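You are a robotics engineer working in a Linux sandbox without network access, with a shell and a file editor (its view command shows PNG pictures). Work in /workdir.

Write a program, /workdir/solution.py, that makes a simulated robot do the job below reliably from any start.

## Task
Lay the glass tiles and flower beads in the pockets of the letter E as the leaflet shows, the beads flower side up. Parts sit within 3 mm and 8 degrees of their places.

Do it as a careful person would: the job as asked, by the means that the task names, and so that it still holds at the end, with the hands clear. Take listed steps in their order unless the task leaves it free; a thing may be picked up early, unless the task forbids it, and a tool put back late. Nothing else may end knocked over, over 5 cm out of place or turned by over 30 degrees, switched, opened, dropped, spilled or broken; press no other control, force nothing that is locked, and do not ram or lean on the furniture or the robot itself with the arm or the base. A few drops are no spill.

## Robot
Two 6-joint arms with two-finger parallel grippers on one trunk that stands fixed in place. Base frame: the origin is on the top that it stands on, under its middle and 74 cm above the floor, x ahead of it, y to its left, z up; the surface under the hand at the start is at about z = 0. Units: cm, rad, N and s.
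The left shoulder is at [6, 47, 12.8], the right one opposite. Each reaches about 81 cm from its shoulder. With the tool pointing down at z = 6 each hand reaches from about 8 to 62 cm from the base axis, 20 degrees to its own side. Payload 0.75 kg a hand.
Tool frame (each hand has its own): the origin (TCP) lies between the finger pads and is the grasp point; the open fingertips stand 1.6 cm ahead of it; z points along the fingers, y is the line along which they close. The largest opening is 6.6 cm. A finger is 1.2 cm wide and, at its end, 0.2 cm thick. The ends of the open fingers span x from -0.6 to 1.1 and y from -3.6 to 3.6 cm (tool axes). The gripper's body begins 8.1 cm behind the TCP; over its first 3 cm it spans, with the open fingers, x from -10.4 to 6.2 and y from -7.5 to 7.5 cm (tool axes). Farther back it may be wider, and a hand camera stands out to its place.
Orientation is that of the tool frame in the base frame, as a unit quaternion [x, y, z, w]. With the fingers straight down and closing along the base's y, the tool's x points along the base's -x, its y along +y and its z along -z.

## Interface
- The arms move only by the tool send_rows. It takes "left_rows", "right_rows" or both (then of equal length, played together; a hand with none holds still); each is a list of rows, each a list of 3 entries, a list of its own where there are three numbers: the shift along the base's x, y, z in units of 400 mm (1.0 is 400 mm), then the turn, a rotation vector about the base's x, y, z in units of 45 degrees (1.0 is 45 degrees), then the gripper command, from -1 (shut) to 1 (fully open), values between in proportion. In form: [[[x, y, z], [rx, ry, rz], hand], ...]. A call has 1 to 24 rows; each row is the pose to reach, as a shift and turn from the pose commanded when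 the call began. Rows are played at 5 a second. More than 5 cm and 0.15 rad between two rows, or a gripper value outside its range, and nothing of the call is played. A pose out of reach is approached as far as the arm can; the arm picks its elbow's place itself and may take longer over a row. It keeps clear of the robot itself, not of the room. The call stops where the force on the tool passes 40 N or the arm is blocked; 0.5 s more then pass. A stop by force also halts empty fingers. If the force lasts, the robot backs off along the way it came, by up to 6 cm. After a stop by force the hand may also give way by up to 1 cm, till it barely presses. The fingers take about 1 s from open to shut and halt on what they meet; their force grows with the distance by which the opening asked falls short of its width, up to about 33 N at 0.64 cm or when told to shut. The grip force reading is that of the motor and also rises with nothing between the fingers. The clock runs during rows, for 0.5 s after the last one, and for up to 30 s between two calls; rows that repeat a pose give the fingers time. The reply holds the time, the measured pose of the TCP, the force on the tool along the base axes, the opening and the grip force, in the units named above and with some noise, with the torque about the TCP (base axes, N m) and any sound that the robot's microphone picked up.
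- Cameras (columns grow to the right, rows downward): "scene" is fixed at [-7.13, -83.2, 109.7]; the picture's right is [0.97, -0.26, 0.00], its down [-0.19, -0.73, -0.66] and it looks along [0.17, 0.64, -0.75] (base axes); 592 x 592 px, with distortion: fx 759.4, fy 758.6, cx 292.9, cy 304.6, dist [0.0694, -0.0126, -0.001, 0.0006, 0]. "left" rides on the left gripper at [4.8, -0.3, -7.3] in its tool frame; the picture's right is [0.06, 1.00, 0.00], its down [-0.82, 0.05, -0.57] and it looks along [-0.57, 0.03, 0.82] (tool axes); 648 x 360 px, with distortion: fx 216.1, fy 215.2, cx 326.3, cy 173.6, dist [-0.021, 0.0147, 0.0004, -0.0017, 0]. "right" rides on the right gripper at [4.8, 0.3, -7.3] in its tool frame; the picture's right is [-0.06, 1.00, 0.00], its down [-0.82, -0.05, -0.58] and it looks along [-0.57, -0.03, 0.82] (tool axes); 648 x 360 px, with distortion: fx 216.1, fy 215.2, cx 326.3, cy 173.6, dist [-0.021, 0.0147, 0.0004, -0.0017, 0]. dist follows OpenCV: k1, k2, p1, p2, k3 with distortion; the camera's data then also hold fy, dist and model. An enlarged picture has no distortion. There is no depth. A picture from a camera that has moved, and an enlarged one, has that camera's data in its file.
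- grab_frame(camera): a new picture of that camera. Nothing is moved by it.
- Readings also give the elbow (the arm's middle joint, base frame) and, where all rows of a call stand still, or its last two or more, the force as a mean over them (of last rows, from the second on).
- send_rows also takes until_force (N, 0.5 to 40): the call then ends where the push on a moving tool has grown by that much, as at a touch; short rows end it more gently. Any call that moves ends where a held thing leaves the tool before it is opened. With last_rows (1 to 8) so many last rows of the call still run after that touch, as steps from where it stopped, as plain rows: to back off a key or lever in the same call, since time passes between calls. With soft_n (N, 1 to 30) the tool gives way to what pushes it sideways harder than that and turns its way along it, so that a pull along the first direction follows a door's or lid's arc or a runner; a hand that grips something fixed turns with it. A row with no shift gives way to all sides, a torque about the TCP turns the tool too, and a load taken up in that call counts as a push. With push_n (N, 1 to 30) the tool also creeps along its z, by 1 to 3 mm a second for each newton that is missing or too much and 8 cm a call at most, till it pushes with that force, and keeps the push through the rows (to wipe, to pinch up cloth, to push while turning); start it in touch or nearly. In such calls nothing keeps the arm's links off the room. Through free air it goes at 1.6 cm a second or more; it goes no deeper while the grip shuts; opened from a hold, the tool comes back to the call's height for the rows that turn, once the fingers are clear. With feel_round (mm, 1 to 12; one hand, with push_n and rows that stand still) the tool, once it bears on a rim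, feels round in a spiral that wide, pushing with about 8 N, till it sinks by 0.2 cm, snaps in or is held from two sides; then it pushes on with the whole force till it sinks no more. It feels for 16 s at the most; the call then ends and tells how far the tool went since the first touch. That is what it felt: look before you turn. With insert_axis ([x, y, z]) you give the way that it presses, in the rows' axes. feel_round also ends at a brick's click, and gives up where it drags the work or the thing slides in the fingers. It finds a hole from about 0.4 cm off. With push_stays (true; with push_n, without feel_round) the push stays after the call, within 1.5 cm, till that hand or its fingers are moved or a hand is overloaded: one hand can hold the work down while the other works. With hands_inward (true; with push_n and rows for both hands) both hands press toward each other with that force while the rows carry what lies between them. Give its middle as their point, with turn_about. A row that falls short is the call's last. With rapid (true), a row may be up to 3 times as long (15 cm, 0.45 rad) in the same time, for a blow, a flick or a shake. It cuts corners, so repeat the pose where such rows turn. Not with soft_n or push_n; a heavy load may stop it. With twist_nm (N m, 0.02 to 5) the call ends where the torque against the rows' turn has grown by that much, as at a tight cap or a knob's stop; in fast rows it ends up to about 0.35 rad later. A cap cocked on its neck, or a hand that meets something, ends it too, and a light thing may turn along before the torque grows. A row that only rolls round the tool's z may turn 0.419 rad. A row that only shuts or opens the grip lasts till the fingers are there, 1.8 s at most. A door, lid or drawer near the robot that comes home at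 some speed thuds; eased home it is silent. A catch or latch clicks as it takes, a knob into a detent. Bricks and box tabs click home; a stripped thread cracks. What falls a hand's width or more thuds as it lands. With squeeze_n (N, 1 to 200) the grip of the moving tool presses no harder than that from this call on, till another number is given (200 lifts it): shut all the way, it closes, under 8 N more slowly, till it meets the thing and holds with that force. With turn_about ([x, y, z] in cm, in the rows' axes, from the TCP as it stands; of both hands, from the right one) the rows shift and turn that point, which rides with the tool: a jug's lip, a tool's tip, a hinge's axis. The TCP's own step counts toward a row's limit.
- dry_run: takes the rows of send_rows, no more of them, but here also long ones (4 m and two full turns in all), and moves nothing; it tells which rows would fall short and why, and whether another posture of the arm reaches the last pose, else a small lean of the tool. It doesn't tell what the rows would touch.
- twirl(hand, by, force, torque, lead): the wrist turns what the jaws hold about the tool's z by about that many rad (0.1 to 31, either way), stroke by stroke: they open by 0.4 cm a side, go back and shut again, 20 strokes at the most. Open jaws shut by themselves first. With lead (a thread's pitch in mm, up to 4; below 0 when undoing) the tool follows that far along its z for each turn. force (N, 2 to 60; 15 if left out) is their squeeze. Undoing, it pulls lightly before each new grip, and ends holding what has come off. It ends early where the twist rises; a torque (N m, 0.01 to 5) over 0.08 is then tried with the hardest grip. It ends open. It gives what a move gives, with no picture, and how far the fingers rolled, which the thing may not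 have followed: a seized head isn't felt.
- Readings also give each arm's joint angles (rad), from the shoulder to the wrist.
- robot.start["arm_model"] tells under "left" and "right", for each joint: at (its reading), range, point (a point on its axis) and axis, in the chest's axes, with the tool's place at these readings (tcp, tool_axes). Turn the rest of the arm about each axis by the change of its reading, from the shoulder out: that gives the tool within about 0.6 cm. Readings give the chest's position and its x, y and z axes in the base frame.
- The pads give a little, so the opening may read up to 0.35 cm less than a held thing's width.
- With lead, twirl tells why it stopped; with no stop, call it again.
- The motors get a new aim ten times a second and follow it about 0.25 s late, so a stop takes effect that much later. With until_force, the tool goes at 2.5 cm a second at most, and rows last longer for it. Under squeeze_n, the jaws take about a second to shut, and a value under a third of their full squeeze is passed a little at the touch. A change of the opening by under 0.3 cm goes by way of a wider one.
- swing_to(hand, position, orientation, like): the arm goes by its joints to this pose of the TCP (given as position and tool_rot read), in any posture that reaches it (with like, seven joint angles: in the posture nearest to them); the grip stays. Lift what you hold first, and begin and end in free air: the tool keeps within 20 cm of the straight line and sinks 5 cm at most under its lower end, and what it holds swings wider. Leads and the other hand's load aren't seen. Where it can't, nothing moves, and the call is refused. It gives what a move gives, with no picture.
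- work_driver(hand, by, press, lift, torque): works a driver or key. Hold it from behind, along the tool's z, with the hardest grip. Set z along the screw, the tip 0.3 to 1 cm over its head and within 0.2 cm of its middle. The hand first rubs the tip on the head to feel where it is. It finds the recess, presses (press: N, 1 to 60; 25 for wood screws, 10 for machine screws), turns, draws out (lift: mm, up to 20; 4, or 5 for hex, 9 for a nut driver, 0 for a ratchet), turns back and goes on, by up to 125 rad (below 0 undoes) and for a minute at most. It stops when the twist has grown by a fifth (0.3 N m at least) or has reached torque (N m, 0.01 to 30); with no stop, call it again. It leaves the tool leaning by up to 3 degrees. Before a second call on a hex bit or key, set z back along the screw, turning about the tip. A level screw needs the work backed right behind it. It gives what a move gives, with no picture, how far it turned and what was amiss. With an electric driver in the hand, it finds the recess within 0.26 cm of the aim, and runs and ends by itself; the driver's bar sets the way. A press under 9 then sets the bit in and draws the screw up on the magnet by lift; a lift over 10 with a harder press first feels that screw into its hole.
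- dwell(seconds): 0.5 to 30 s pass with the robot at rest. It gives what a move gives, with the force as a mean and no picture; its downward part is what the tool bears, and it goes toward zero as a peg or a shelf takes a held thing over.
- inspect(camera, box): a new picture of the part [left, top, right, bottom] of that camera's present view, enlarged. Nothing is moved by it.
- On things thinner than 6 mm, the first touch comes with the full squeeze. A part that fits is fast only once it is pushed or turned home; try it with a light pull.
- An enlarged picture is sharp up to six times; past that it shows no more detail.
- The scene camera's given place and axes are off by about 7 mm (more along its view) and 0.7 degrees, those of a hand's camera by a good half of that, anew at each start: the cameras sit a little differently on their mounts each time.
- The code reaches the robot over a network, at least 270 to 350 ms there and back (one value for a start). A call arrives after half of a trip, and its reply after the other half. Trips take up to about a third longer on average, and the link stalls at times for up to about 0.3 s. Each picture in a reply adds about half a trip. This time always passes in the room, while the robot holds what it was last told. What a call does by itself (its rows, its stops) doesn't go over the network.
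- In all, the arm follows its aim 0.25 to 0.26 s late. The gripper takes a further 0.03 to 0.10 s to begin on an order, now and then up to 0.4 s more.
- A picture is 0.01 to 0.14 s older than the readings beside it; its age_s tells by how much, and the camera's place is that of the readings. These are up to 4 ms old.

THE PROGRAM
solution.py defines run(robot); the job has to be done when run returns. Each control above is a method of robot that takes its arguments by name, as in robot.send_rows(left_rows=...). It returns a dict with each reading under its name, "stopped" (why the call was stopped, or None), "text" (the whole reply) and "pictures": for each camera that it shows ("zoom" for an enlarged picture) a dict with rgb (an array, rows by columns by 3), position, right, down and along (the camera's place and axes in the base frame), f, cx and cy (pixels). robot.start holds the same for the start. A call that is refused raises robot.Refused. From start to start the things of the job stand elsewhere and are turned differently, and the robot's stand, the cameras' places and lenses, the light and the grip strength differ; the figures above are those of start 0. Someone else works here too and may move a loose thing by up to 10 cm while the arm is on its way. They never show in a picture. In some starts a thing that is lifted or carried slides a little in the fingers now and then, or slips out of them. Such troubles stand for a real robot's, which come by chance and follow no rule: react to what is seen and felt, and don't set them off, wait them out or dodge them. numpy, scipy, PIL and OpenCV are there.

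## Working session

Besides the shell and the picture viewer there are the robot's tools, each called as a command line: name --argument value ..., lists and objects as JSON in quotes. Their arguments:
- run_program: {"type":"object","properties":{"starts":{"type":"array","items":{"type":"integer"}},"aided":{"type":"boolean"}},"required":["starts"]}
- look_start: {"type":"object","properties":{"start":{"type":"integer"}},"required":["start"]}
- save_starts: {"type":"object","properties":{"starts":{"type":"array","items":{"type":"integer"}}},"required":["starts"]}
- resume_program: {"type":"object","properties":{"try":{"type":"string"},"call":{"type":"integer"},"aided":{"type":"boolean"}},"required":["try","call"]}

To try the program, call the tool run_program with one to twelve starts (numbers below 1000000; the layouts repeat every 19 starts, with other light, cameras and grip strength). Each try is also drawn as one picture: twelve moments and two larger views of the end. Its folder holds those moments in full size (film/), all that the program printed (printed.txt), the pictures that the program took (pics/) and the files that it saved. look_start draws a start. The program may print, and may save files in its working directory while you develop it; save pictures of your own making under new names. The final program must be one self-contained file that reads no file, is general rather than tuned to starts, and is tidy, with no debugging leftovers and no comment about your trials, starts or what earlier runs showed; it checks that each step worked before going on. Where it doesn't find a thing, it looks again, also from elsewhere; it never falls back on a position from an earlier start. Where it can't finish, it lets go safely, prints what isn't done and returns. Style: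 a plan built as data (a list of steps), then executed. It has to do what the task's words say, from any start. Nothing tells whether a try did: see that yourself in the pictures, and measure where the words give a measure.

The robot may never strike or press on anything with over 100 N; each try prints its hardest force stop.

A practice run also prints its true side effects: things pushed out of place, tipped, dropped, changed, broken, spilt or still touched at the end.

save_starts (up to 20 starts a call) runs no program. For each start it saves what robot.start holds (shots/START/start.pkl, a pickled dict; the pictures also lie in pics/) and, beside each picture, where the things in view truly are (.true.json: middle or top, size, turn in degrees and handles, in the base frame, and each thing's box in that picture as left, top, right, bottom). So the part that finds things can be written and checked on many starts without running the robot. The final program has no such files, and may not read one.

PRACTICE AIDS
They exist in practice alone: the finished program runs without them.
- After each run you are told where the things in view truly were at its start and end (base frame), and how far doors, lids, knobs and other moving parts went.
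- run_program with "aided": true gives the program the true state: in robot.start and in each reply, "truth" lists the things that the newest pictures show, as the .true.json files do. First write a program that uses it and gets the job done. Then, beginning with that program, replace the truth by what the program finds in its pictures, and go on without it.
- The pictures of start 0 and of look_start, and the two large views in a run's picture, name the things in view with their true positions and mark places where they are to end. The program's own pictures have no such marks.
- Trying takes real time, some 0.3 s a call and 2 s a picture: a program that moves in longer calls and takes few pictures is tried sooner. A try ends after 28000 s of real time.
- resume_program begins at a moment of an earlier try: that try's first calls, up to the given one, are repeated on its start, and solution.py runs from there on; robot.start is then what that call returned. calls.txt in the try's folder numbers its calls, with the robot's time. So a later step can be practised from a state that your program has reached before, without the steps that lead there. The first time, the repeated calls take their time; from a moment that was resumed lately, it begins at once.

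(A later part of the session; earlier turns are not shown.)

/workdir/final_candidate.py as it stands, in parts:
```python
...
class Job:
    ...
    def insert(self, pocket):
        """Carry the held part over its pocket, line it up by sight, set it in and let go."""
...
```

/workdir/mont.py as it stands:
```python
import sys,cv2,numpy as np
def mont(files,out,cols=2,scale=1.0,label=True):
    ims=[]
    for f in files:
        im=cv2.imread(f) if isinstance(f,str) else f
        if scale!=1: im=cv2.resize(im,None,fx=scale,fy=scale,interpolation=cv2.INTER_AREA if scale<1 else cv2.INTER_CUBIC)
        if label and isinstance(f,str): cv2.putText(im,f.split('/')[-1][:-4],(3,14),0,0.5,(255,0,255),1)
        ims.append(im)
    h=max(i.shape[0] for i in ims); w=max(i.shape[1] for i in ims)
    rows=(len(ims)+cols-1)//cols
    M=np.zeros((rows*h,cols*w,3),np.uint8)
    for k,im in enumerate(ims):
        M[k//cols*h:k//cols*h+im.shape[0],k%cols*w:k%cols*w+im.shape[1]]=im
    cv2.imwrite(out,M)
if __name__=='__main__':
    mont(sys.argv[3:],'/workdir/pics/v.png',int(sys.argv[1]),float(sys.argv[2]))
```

View /workdir/pics/v1.png

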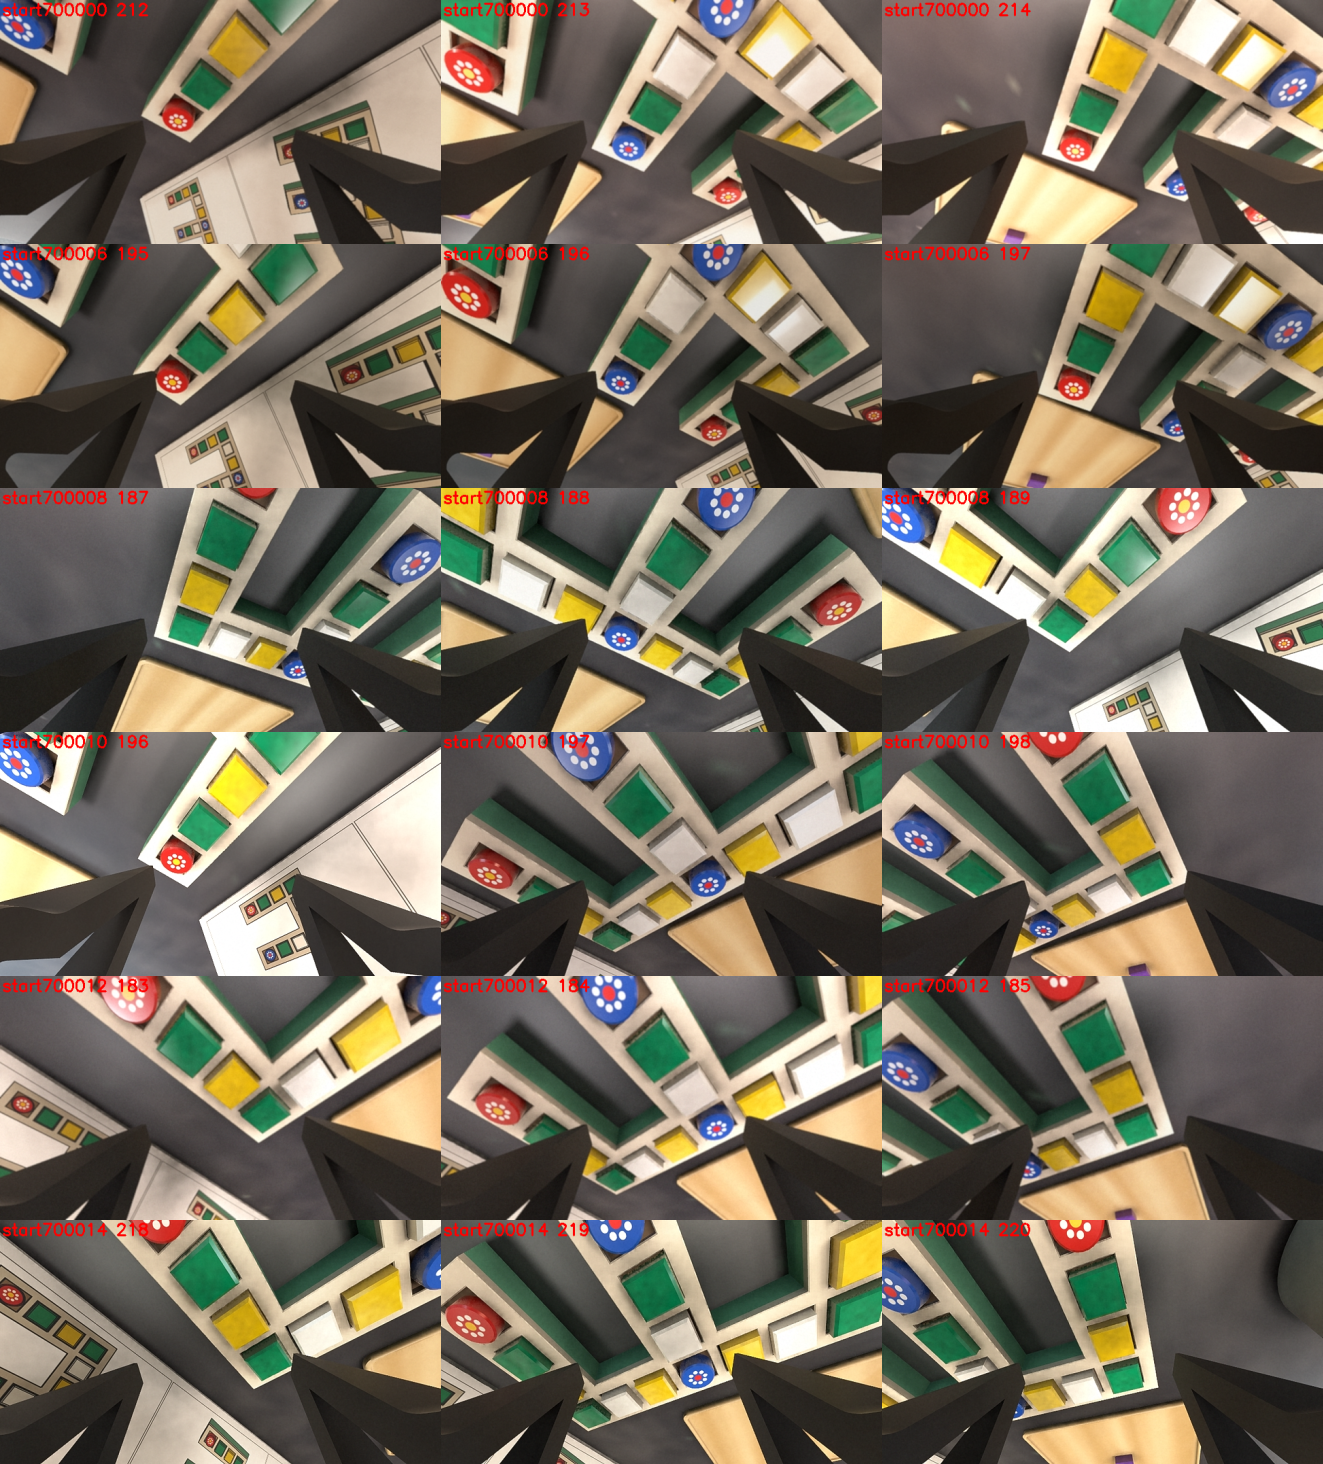

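View /workdir/pics/v.png

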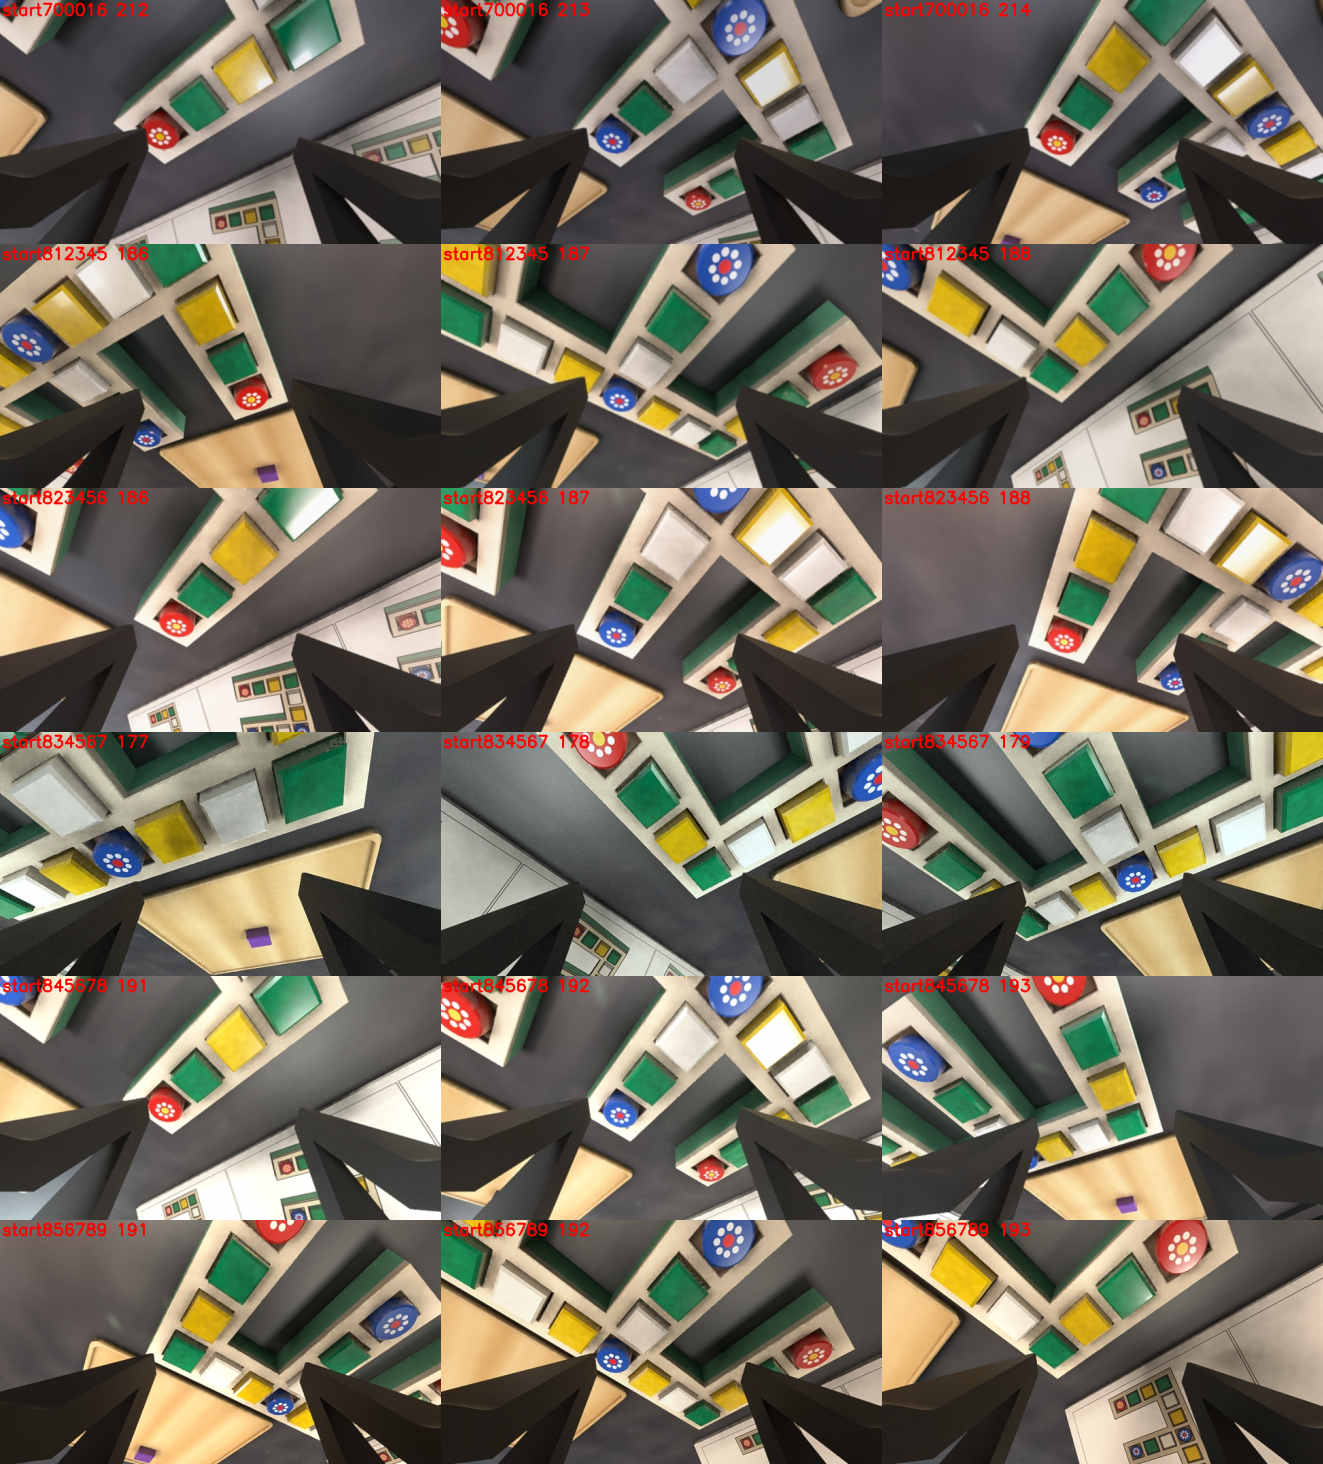

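View /workdir/runs/045_start856789/film.png

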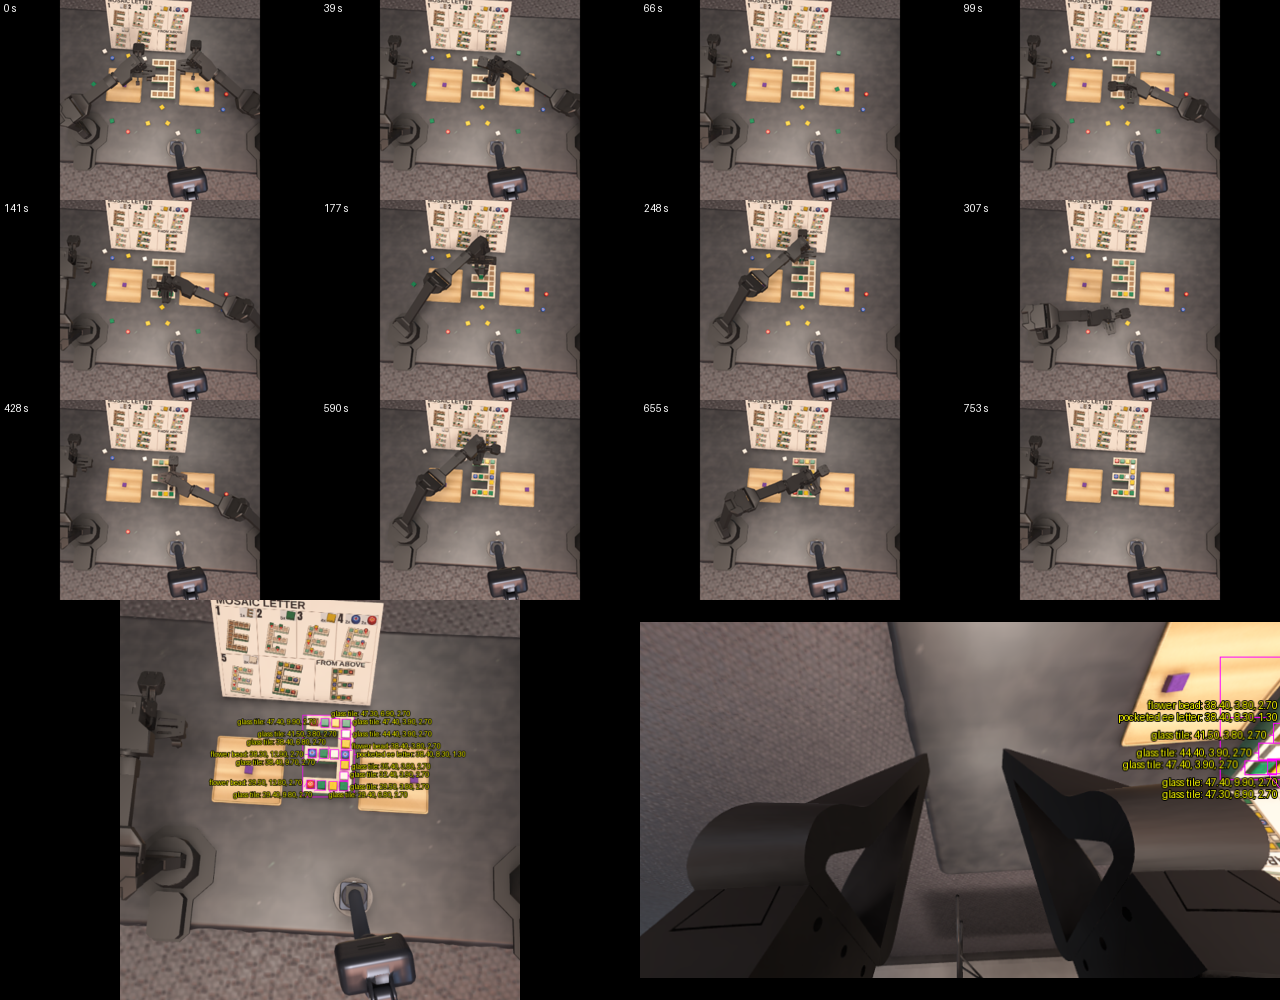

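```bash
cd /workdir && for d in runs/044_* runs/045_*; do echo "$d dwell=$(grep -c dwell $d/calls.txt) swing=$(grep -c swing_to $d/calls.txt) $(grep dwell $d/calls.txt | awk '{printf "%s(%ss) ",$1,$2}')"; done; ls runs/044_start700013/pics | head -8; cat runs/044_start700013/pics/$(ls runs/044_start700013/pics | grep json | sed -n 30p); cat dev/endview.py
```

```text
runs/044_start700001 dwell=0 swing=0 
runs/044_start700002 dwell=0 swing=0 
runs/044_start700003 dwell=0 swing=0 
runs/044_start700004 dwell=0 swing=0 
runs/044_start700005 dwell=0 swing=0 
runs/044_start700007 dwell=0 swing=0 
runs/044_start700009 dwell=0 swing=0 
runs/044_start700011 dwell=0 swing=0 
runs/044_start700013 dwell=1 swing=0 541(654.9s) 
runs/044_start700015 dwell=0 swing=0 
runs/044_start700017 dwell=0 swing=0 
runs/044_start700018 dwell=0 swing=0 
runs/045_start700000 dwell=0 swing=0 
runs/045_start700006 dwell=0 swing=0 
runs/045_start700008 dwell=0 swing=0 
runs/045_start700010 dwell=0 swing=0 
runs/045_start700012 dwell=0 swing=0 
runs/045_start700014 dwell=0 swing=0 
runs/045_start700016 dwell=1 swing=0 89(125.5s) 
runs/045_start812345 dwell=0 swing=0 
runs/045_start823456 dwell=0 swing=0 
runs/045_start834567 dwell=0 swing=0 
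runs/045_start845678 dwell=0 swing=0 
runs/045_start856789 dwell=0 swing=0 
000_left.json
000_left.png
000_right.json
000_right.png
000_scene.json
000_scene.png
001_zoom.json
001_zoom.png
{"position": [16.51, -23.49, 17.5], "right": [-0.8996, 0.43, 0.0761], "down": [0.3997, 0.7407, 0.54], "along": [0.1758, 0.5162, -0.8382], "f": 329.1, "cx": 325.7, "cy": 267.7, "age_s": 0.043}# usage: endview.py RUNPREFIX [first] [count]: the three review pictures of each run (found without a log), plus the letter in the last scene frame
import sys,glob,os,json,cv2,numpy as np
sys.path.insert(0,'/workdir')
from mont import mont
ims=[]
D=sorted(glob.glob(f'/workdir/runs/{sys.argv[1]}*'))
a=int(sys.argv[2]) if len(sys.argv)>2 else 0; n=int(sys.argv[3]) if len(sys.argv)>3 else 6
for d in D[a:a+n]:
    C=[l.split() for l in open(d+'/calls.txt').read().splitlines() if l[:1].isdigit()]
    F=sorted(glob.glob(d+'/pics/*zoom.png'),key=lambda f:int(os.path.basename(f).split('_')[0]))
    ins=[i for i,c in enumerate(C) if c[-1]=='inspect']
    # walk back: pictures whose preceding calls include a dry_run directly followed by a move belong to the review or later
    k=len(ins)-1
    while k>0 and any(C[j][-1]=='dry_run' for j in range(ins[k-1],ins[k])): k-=1
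    ks=list(range(k+1,len(ins)))
    print(d,len(F),len(ins),ks)
    for k in ks[:3]:
        im=cv2.imread(F[k]); cv2.putText(im,'%s %d'%(d.split('_')[-1],k),(3,22),0,0.8,(0,0,255),2); ims.append(im)
mont(ims,'/workdir/pics/v.png',3,0.68)
```

```bash
cd /workdir && cat > dev/around.py <<'E'
# usage: around.py RUNDIR CALL before after
import sys,glob,os,cv2
sys.path.insert(0,'/workdir')
from mont import mont
d=sys.argv[1]; call=int(sys.argv[2]); a,b=int(sys.argv[3]),int(sys.argv[4])
C=[l.split() for l in open(d+'/calls.txt').read().splitlines() if l[:1].isdigit()]
F=sorted(glob.glob(d+'/pics/*zoom.png'),key=lambda f:int(os.path.basename(f).split('_')[0]))
ins=[c for c in C if c[-1]=='inspect']
k0=sum(int(c[0])<call for c in ins)
ims=[]
for k in range(k0-a,k0+b):
    im=cv2.resize(cv2.imread(F[k]),(648,360)); cv2.putText(im,'%d call %s t %s'%(k,ins[k][0],ins[k][1]),(3,22),0,0.8,(0,0,255),2); ims.append(im)
mont(ims,sys.argv[5],3,0.68)
print(' '.join(f'{c[0]}:{c[-1][:4]}' for c in C[call-15:call+10]))
E
python3 dev/around.py runs/044_start700013 541 6 9 pics/v1.png; python3 dev/around.py runs/045_start700016 89 5 7 pics/v.png
```

```text
527:insp 528:send 529:insp 530:send 531:insp 532:send 533:insp 534:send 535:insp 536:send 537:insp 538:send 539:insp 540:insp 541:dwel 542:send 543:dry_ 544:send 545:insp 546:send 547:insp 548:send 549:insp 550:send 551:insp
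75:dry_ 76:send 77:insp 78:send 79:send 80:send 81:insp 82:send 83:insp 84:send 85:send 86:insp 87:dry_ 88:send 89:dwel 90:dry_ 91:send 92:insp 93:dry_ 94:send 95:insp 96:dry_ 97:send 98:send 99:insp
```

View /workdir/pics/v1.png

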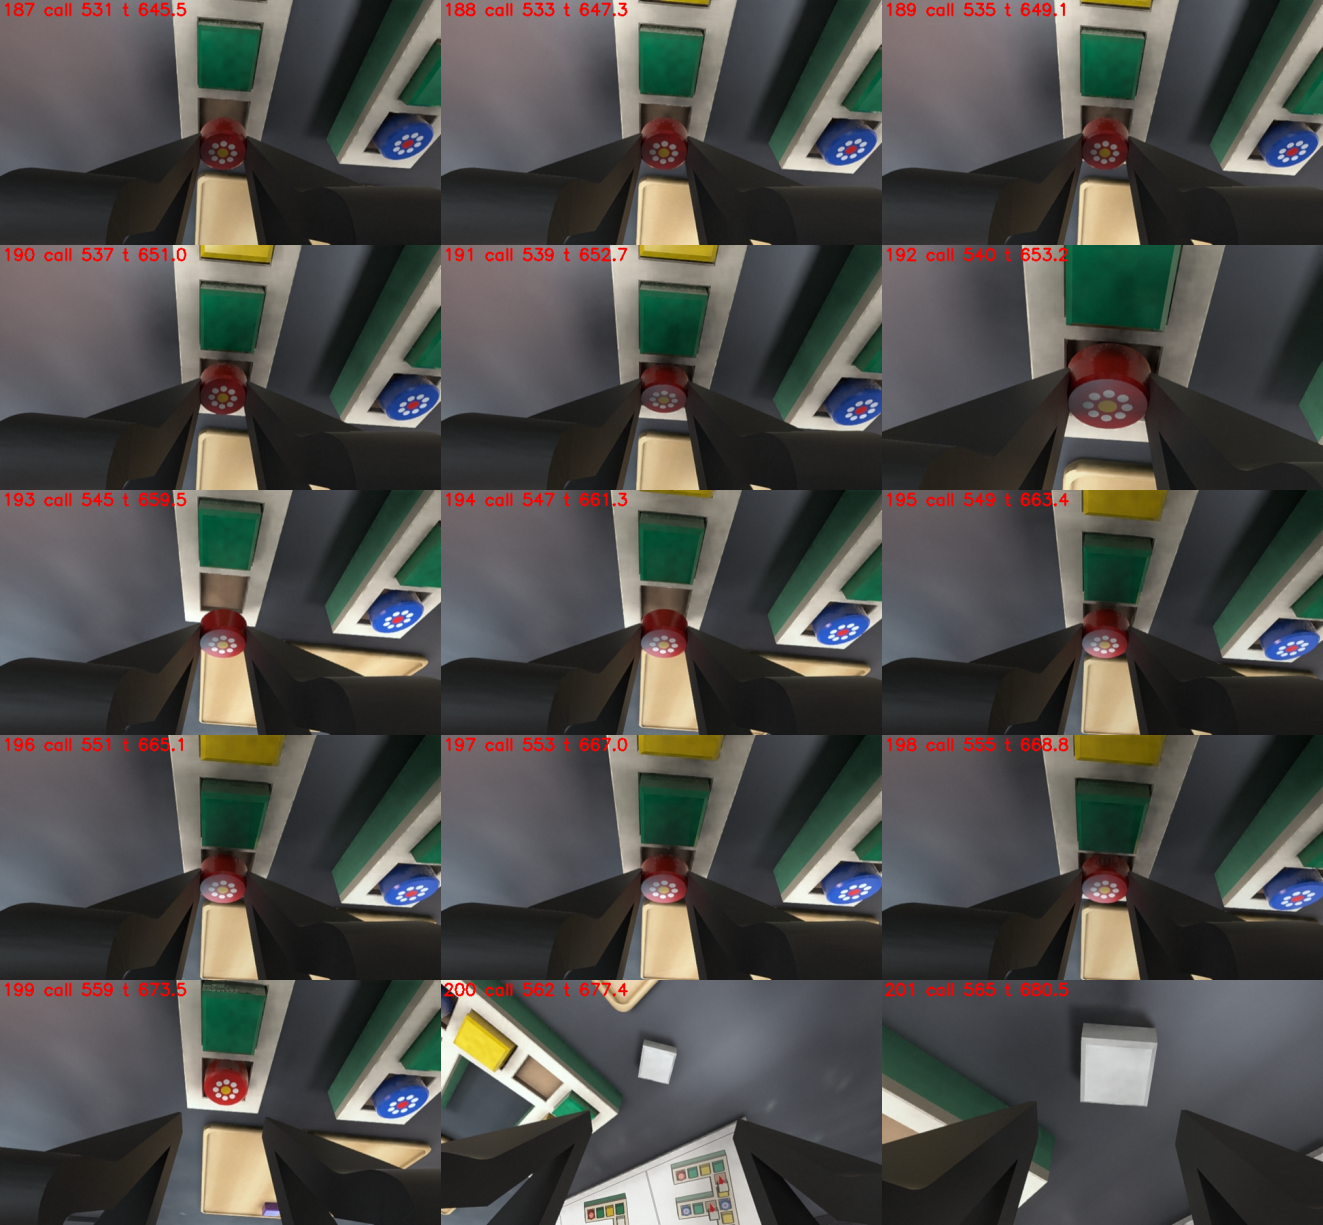

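View /workdir/pics/v.png

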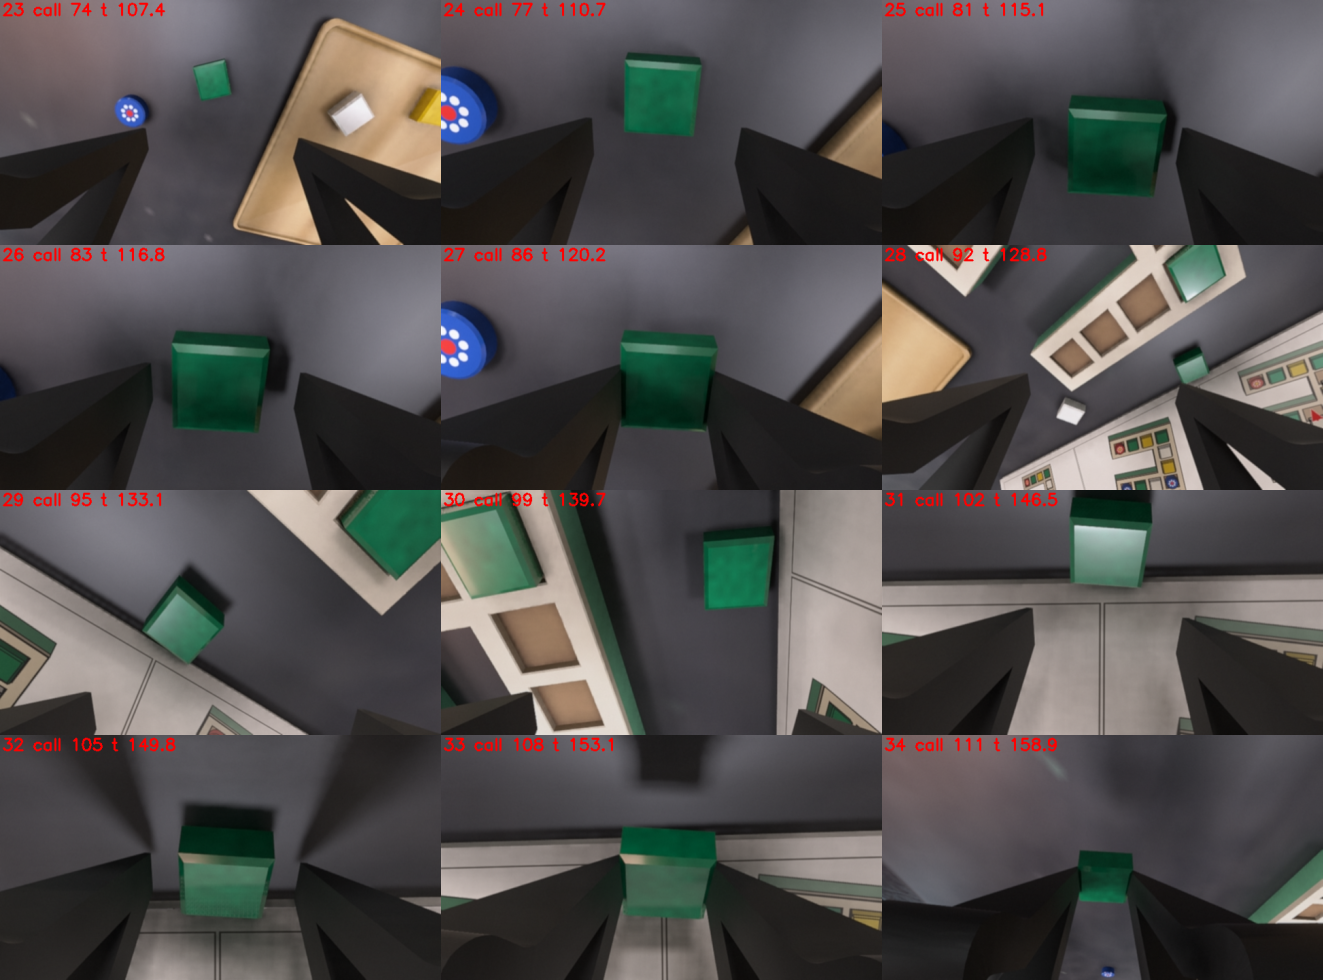

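```bash
cd /workdir && ls runs/045_start700016/film; sed -n 84,92p runs/045_start700016/calls.txt; for k in 028 029; do ls runs/045_start700016/pics/${k}_*; cat runs/045_start700016/pics/${k}_zoom.json; echo; done; grep -A14 "===== lay the green tile of row 1, column 3" runs/043_start600019/log.txt | cut -c1-150;  grep "drop (0, 2)" -B2 runs/043_start600019/log.txt | cut -c1-150; grep -n "leaflet" runs/043_start600019/log.txt | cut -c1-150
```

```text
00_0s.png
01_36s.png
02_61s.png
03_97s.png
04_142s.png
05_178s.png
06_249s.png
07_313s.png
08_432s.png
09_597s.png
10_663s.png
11_766s.png
84 118.2 s send_rows
85 119.8 s send_rows
86 120.2 s inspect
87 120.7 s dry_run
88 124.2 s send_rows
89 125.5 s dwell
90 125.8 s dry_run
91 128.4 s send_rows
92 128.8 s inspect


 108.6 p23 ===== lay the green tile of row 1, column 3
 108.6 p23 choose (0, 2) green [[6.3, 6.3, 0.3], [3.9, 3.9, 0.1], [4.1, 4.1, 0.1], [1.6, 1.6, 0.1]]
 112.5 p23    went left [48.52 -0.32  8.   -0.    0.  ] 7 [ 0.38 -2.04 -6.62]
 112.5 p24   part green green [0.66 0.62 0.48 0.37] [-0.92 -1.37 -0.55  0.19 -0.02 33.4 ] at [51.04 31.63 -0.06] 0.16
 112.5 p24   outlined 0.85 1.00
 117.9 p24    went left [47.6  -0.33  2.96  0.91  0.  ] 15 [-0.88  3.73 -9.24]
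 117.9 p24 pick left green [51.04 31.63 -0.06] [47.6  -0.33  0.56  0.91  0.  ] 0.13 3.70  
 117.9 p25   part green green [0.94 0.9 ] [-0.16 -0.46 -0.08 -0.1  -0.1  -0.02] at [51.05 31.58 -0.06] 0.24
 117.9 p25   outlined 0.94 1.00
 119.9 p25    step [0.48 1.09 0.52] turn 
 121.2 p25    step [0.14 0.45 0.88]  
 121.2 p26   part green green [0.9  0.83] [-0.08  0.13  0.13  0.06  0.21  0.01] at [51.04 31.59 -0.05] 0.17
 121.2 p26   outlined 0.90 1.00
 121.2 p26   grip miss [ 0.   -0.51 -1.01]
 123.0 p26    gripmove 0.00 47.63 [ 0.42 -0.13 -0.01]
 124.6 p27   grip height [ 0.26 -0.03 -5.28 -0.17 -0.15  0.45]
 133.0 p27    went left [55.36 -0.73  4.78 -0.84 -0.  ] 28 [-1.91 -0.08 -2.71]
 133.0 p27 drop (0, 2) [55.36 -0.73  2.58 -0.84 -0.  ] 0.31 3.70
1:   0.0 p-1 ===== find the letter and the leaflet
3:   6.5 p1 leaflet 166 1.00 [552.03  24.79   0.     0.     0.     0.74]
42:  55.7 p9 ===== measure the leaflet
45:  65.0 p10 leaflet by hand 140 0.82 [ 5.93  4.94  3.71 -0.45  0.48 -0.49]ls: cannot access 'runs/045_start700016/pics/028_*': No such file or directory
cat: runs/045_start700016/pics/028_zoom.json: No such file or directory
ls: cannot access 'runs/045_start700016/pics/029_*': No such file or directory
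cat: runs/045_start700016/pics/029_zoom.json: No such file or directory
```

View /workdir/runs/045_start700016/film.png

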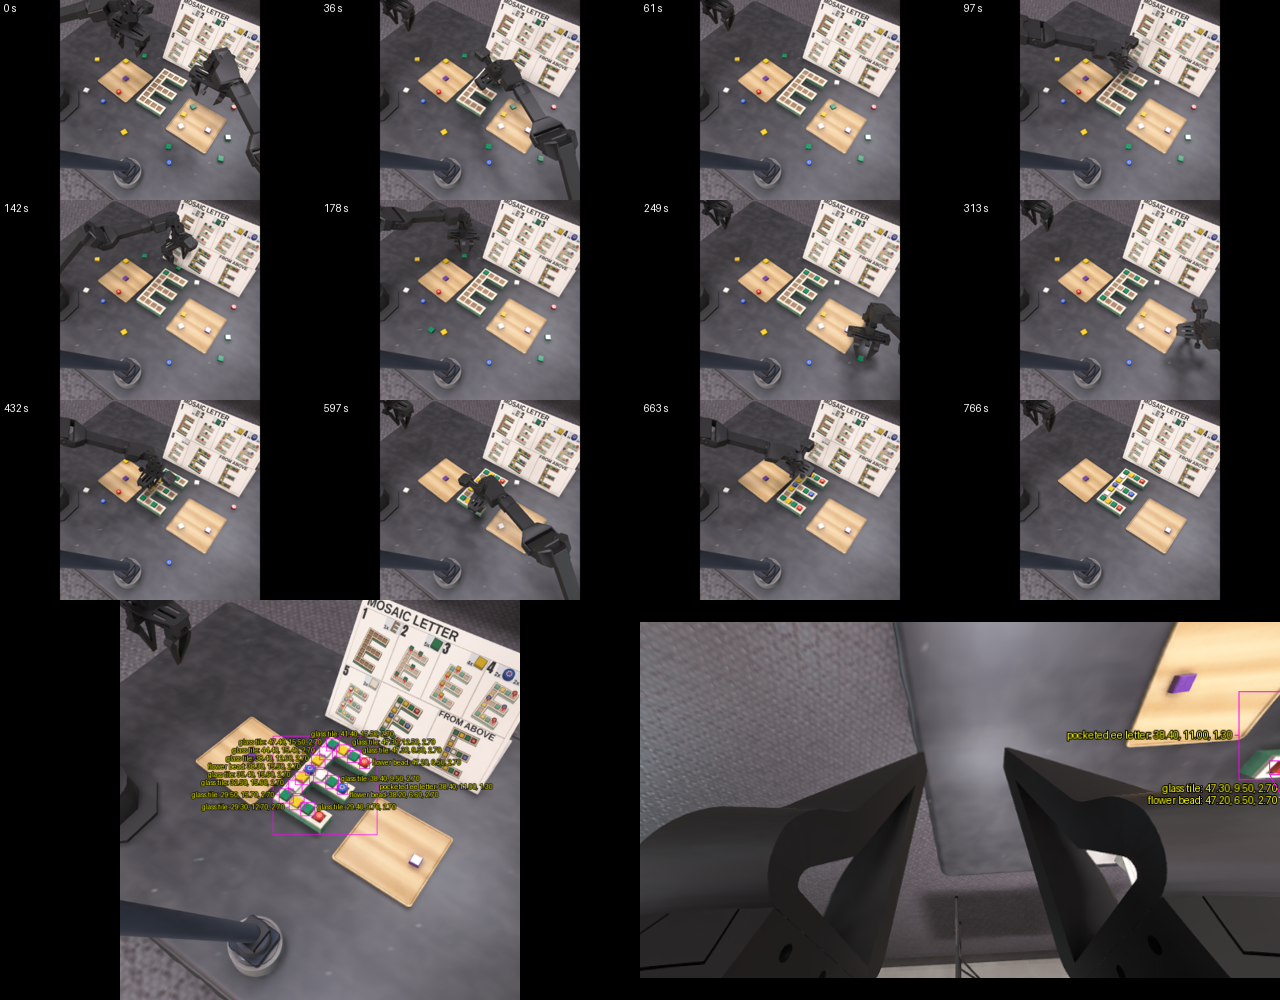

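```bash
cd /workdir && cmp solution.py final_candidate.py && cmp solution.py runs/045_start700016/solution.py && cat > solution.py <<'E'
def run(robot):
    print(robot.start['stopped'])
    print(robot.start['text'][:900])
E
```

```text
(no output)
```

resume_program --try "045_start700016" --call 88

```text
start 700016: the program ran to its end; ended at 124 s after 0 calls; force stops 0; side effects: none; picture: runs/046_start700016/film.png
truly, at the start (base frame, cm): pocketed ee letter middle [38.2, 11.2, 1.3], turned -90.0 degrees; glass tile middle [51.1, 31.5, 0.6], turned -147.0 degrees; glass tile middle [35.4, 49.2, 0.6], turned 130.0 degrees; glass tile middle [39.3, -4.5, 1.0], turned 64.0 degrees; flower bead middle [26.4, 27.4, 1.0], turned 66.0 degrees; glass tile middle [18.6, 40.2, 0.6], turned 106.0 degrees; glass tile middle [42.7, 36.5, 1.0], turned -5.0 degrees; flower bead middle [18.6, 29.9, 0.6], turned -31.0 degrees; glass tile middle [52.0, 1.1, 0.6], turned 113.0 degrees; glass tile middle [17.7, -6.1, 0.6], turned -151.0 degrees; flower bead middle [12.4, -9.9, 0.6], turned -7.0 degrees; glass tile middle [12.3, 12.5, 0.6], turned -21.0 degrees; glass tile middle [28.1, -5.3, 1.0], turned 60.0 degrees; glass tile middle [25.5, -25.3, 0.6], turned 22.0 degrees; glass tile middle [33.7, -3.1, 1.0], turned -83.0 degrees; glass tile middle [35.1, -23.5, 0.6], turned -56.0 degrees
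truly, at the end (base frame, cm): pocketed ee letter middle [38.2, 11.0, 1.3], turned -90.0 degrees; glass tile middle [51.1, 31.5, 0.6], turned -147.0 degrees; glass tile middle [35.4, 49.2, 0.6], turned 130.0 degrees; glass tile middle [47.2, 15.5, 2.7], turned 90.0 degrees; flower bead middle [26.4, 27.4, 1.0], turned 66.0 degrees; glass tile middle [18.6, 40.2, 0.6], turned 106.0 degrees; glass tile middle [42.7, 36.5, 1.0], turned -5.0 degrees; flower bead middle [18.6, 29.9, 0.6], turned -31.0 degrees; glass tile middle [52.0, 1.1, 0.6], turned 113.0 degrees; flower bead middle [12.4, -9.9, 0.6], turned -7.0 degrees; glass tile middle [12.3, 12.5, 0.6], turned -21.0 degrees; glass tile middle [28.1, -5.3, 1.0], turned 60.0 degrees; glass tile middle [25.5, -25.3, 0.6], turned 22.0 degrees; glass tile middle [33.7, -3.1, 1.0], turned -83.0 degrees; glass tile middle [35.1, -23.5, 0.6], turned -56.0 degrees; flower bead middle [49.7, -19.0, 0.6], turned 143.0 degrees
stopped in row 13 (left hand): the held thing left the tool; the commanded pose is now the measured one
clock: 124.2
left_position: [47.57, 9.48, 8.05]
left_tool_rot: [-0.013, 1.0, -0.016, -0.019]
left_ft_force: [-8.5, 7.0, -1.3]
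left_ft_torque: [-0.11, -0.1, -0.01]
left_grip_width: 0.0
left_grasp_force: 20.6
left_joint angles: [0.717, 0.829, 0.0, 0.764, 0.049, 1.555, 0.74]
left_elbow: [25.71, 29.8, 28.69]
right_position: [31.44, -46.66, 26.84]
right_tool_rot: [0.007, 1.0, -0.002, -0.004]
right_ft_force: [-0.3, 0.3, -0.3]
right_ft_torque: [-0.05, -0.01, -0.04]
right_grip_width: 6.59
right_grasp_force: 0.0
right_joint angles: [0.016, -0.333, 0.0, 1.78, -0.002, 1.703, 0.028]
right_elbow: [1.8, -47.1, 43.1]
left joints allow a turn about the tool's z of: [3.665, -2.269]
chest position: [0.01, -0.02, 12.79]
chest axes: [[1.0, 0.0, 0.0], [0.0, 1.0, 0.0], [0.0, 0.0, 1.0]]
stopped in row 13 (left hand): the held thing left the tool; the commanded pose is now the measured one
```

```bash
cd /workdir && cp final_candidate.py solution.py && cmp solution.py runs/045_start700016/solution.py && echo restored; cat runs/046*/printed.txt
```

```text
restored
stopped in row 13 (left hand): the held thing left the tool; the commanded pose is now the measured one
clock: 124.2
left_position: [47.57, 9.48, 8.05]
left_tool_rot: [-0.013, 1.0, -0.016, -0.019]
left_ft_force: [-8.5, 7.0, -1.3]
left_ft_torque: [-0.11, -0.1, -0.01]
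left_grip_width: 0.0
left_grasp_force: 20.6
left_joint angles: [0.717, 0.829, 0.0, 0.764, 0.049, 1.555, 0.74]
left_elbow: [25.71, 29.8, 28.69]
right_position: [31.44, -46.66, 26.84]
right_tool_rot: [0.007, 1.0, -0.002, -0.004]
right_ft_force: [-0.3, 0.3, -0.3]
right_ft_torque: [-0.05, -0.01, -0.04]
right_grip_width: 6.59
right_grasp_force: 0.0
right_joint angles: [0.016, -0.333, 0.0, 1.78, -0.002, 1.703, 0.028]
right_elbow: [1.8, -47.1, 43.1]
left joints allow a turn about the tool's z of: [3.665, -2.269]
chest position: [0.01, -0.02, 12.79]
chest axes: [[1.0, 0.0, 0.0], [0.0, 1.0, 0.0], [0.0, 0.0, 1.0]]
stopped in row 13 (left hand): the held thing left the tool; the commanded pose is now the measured one
```

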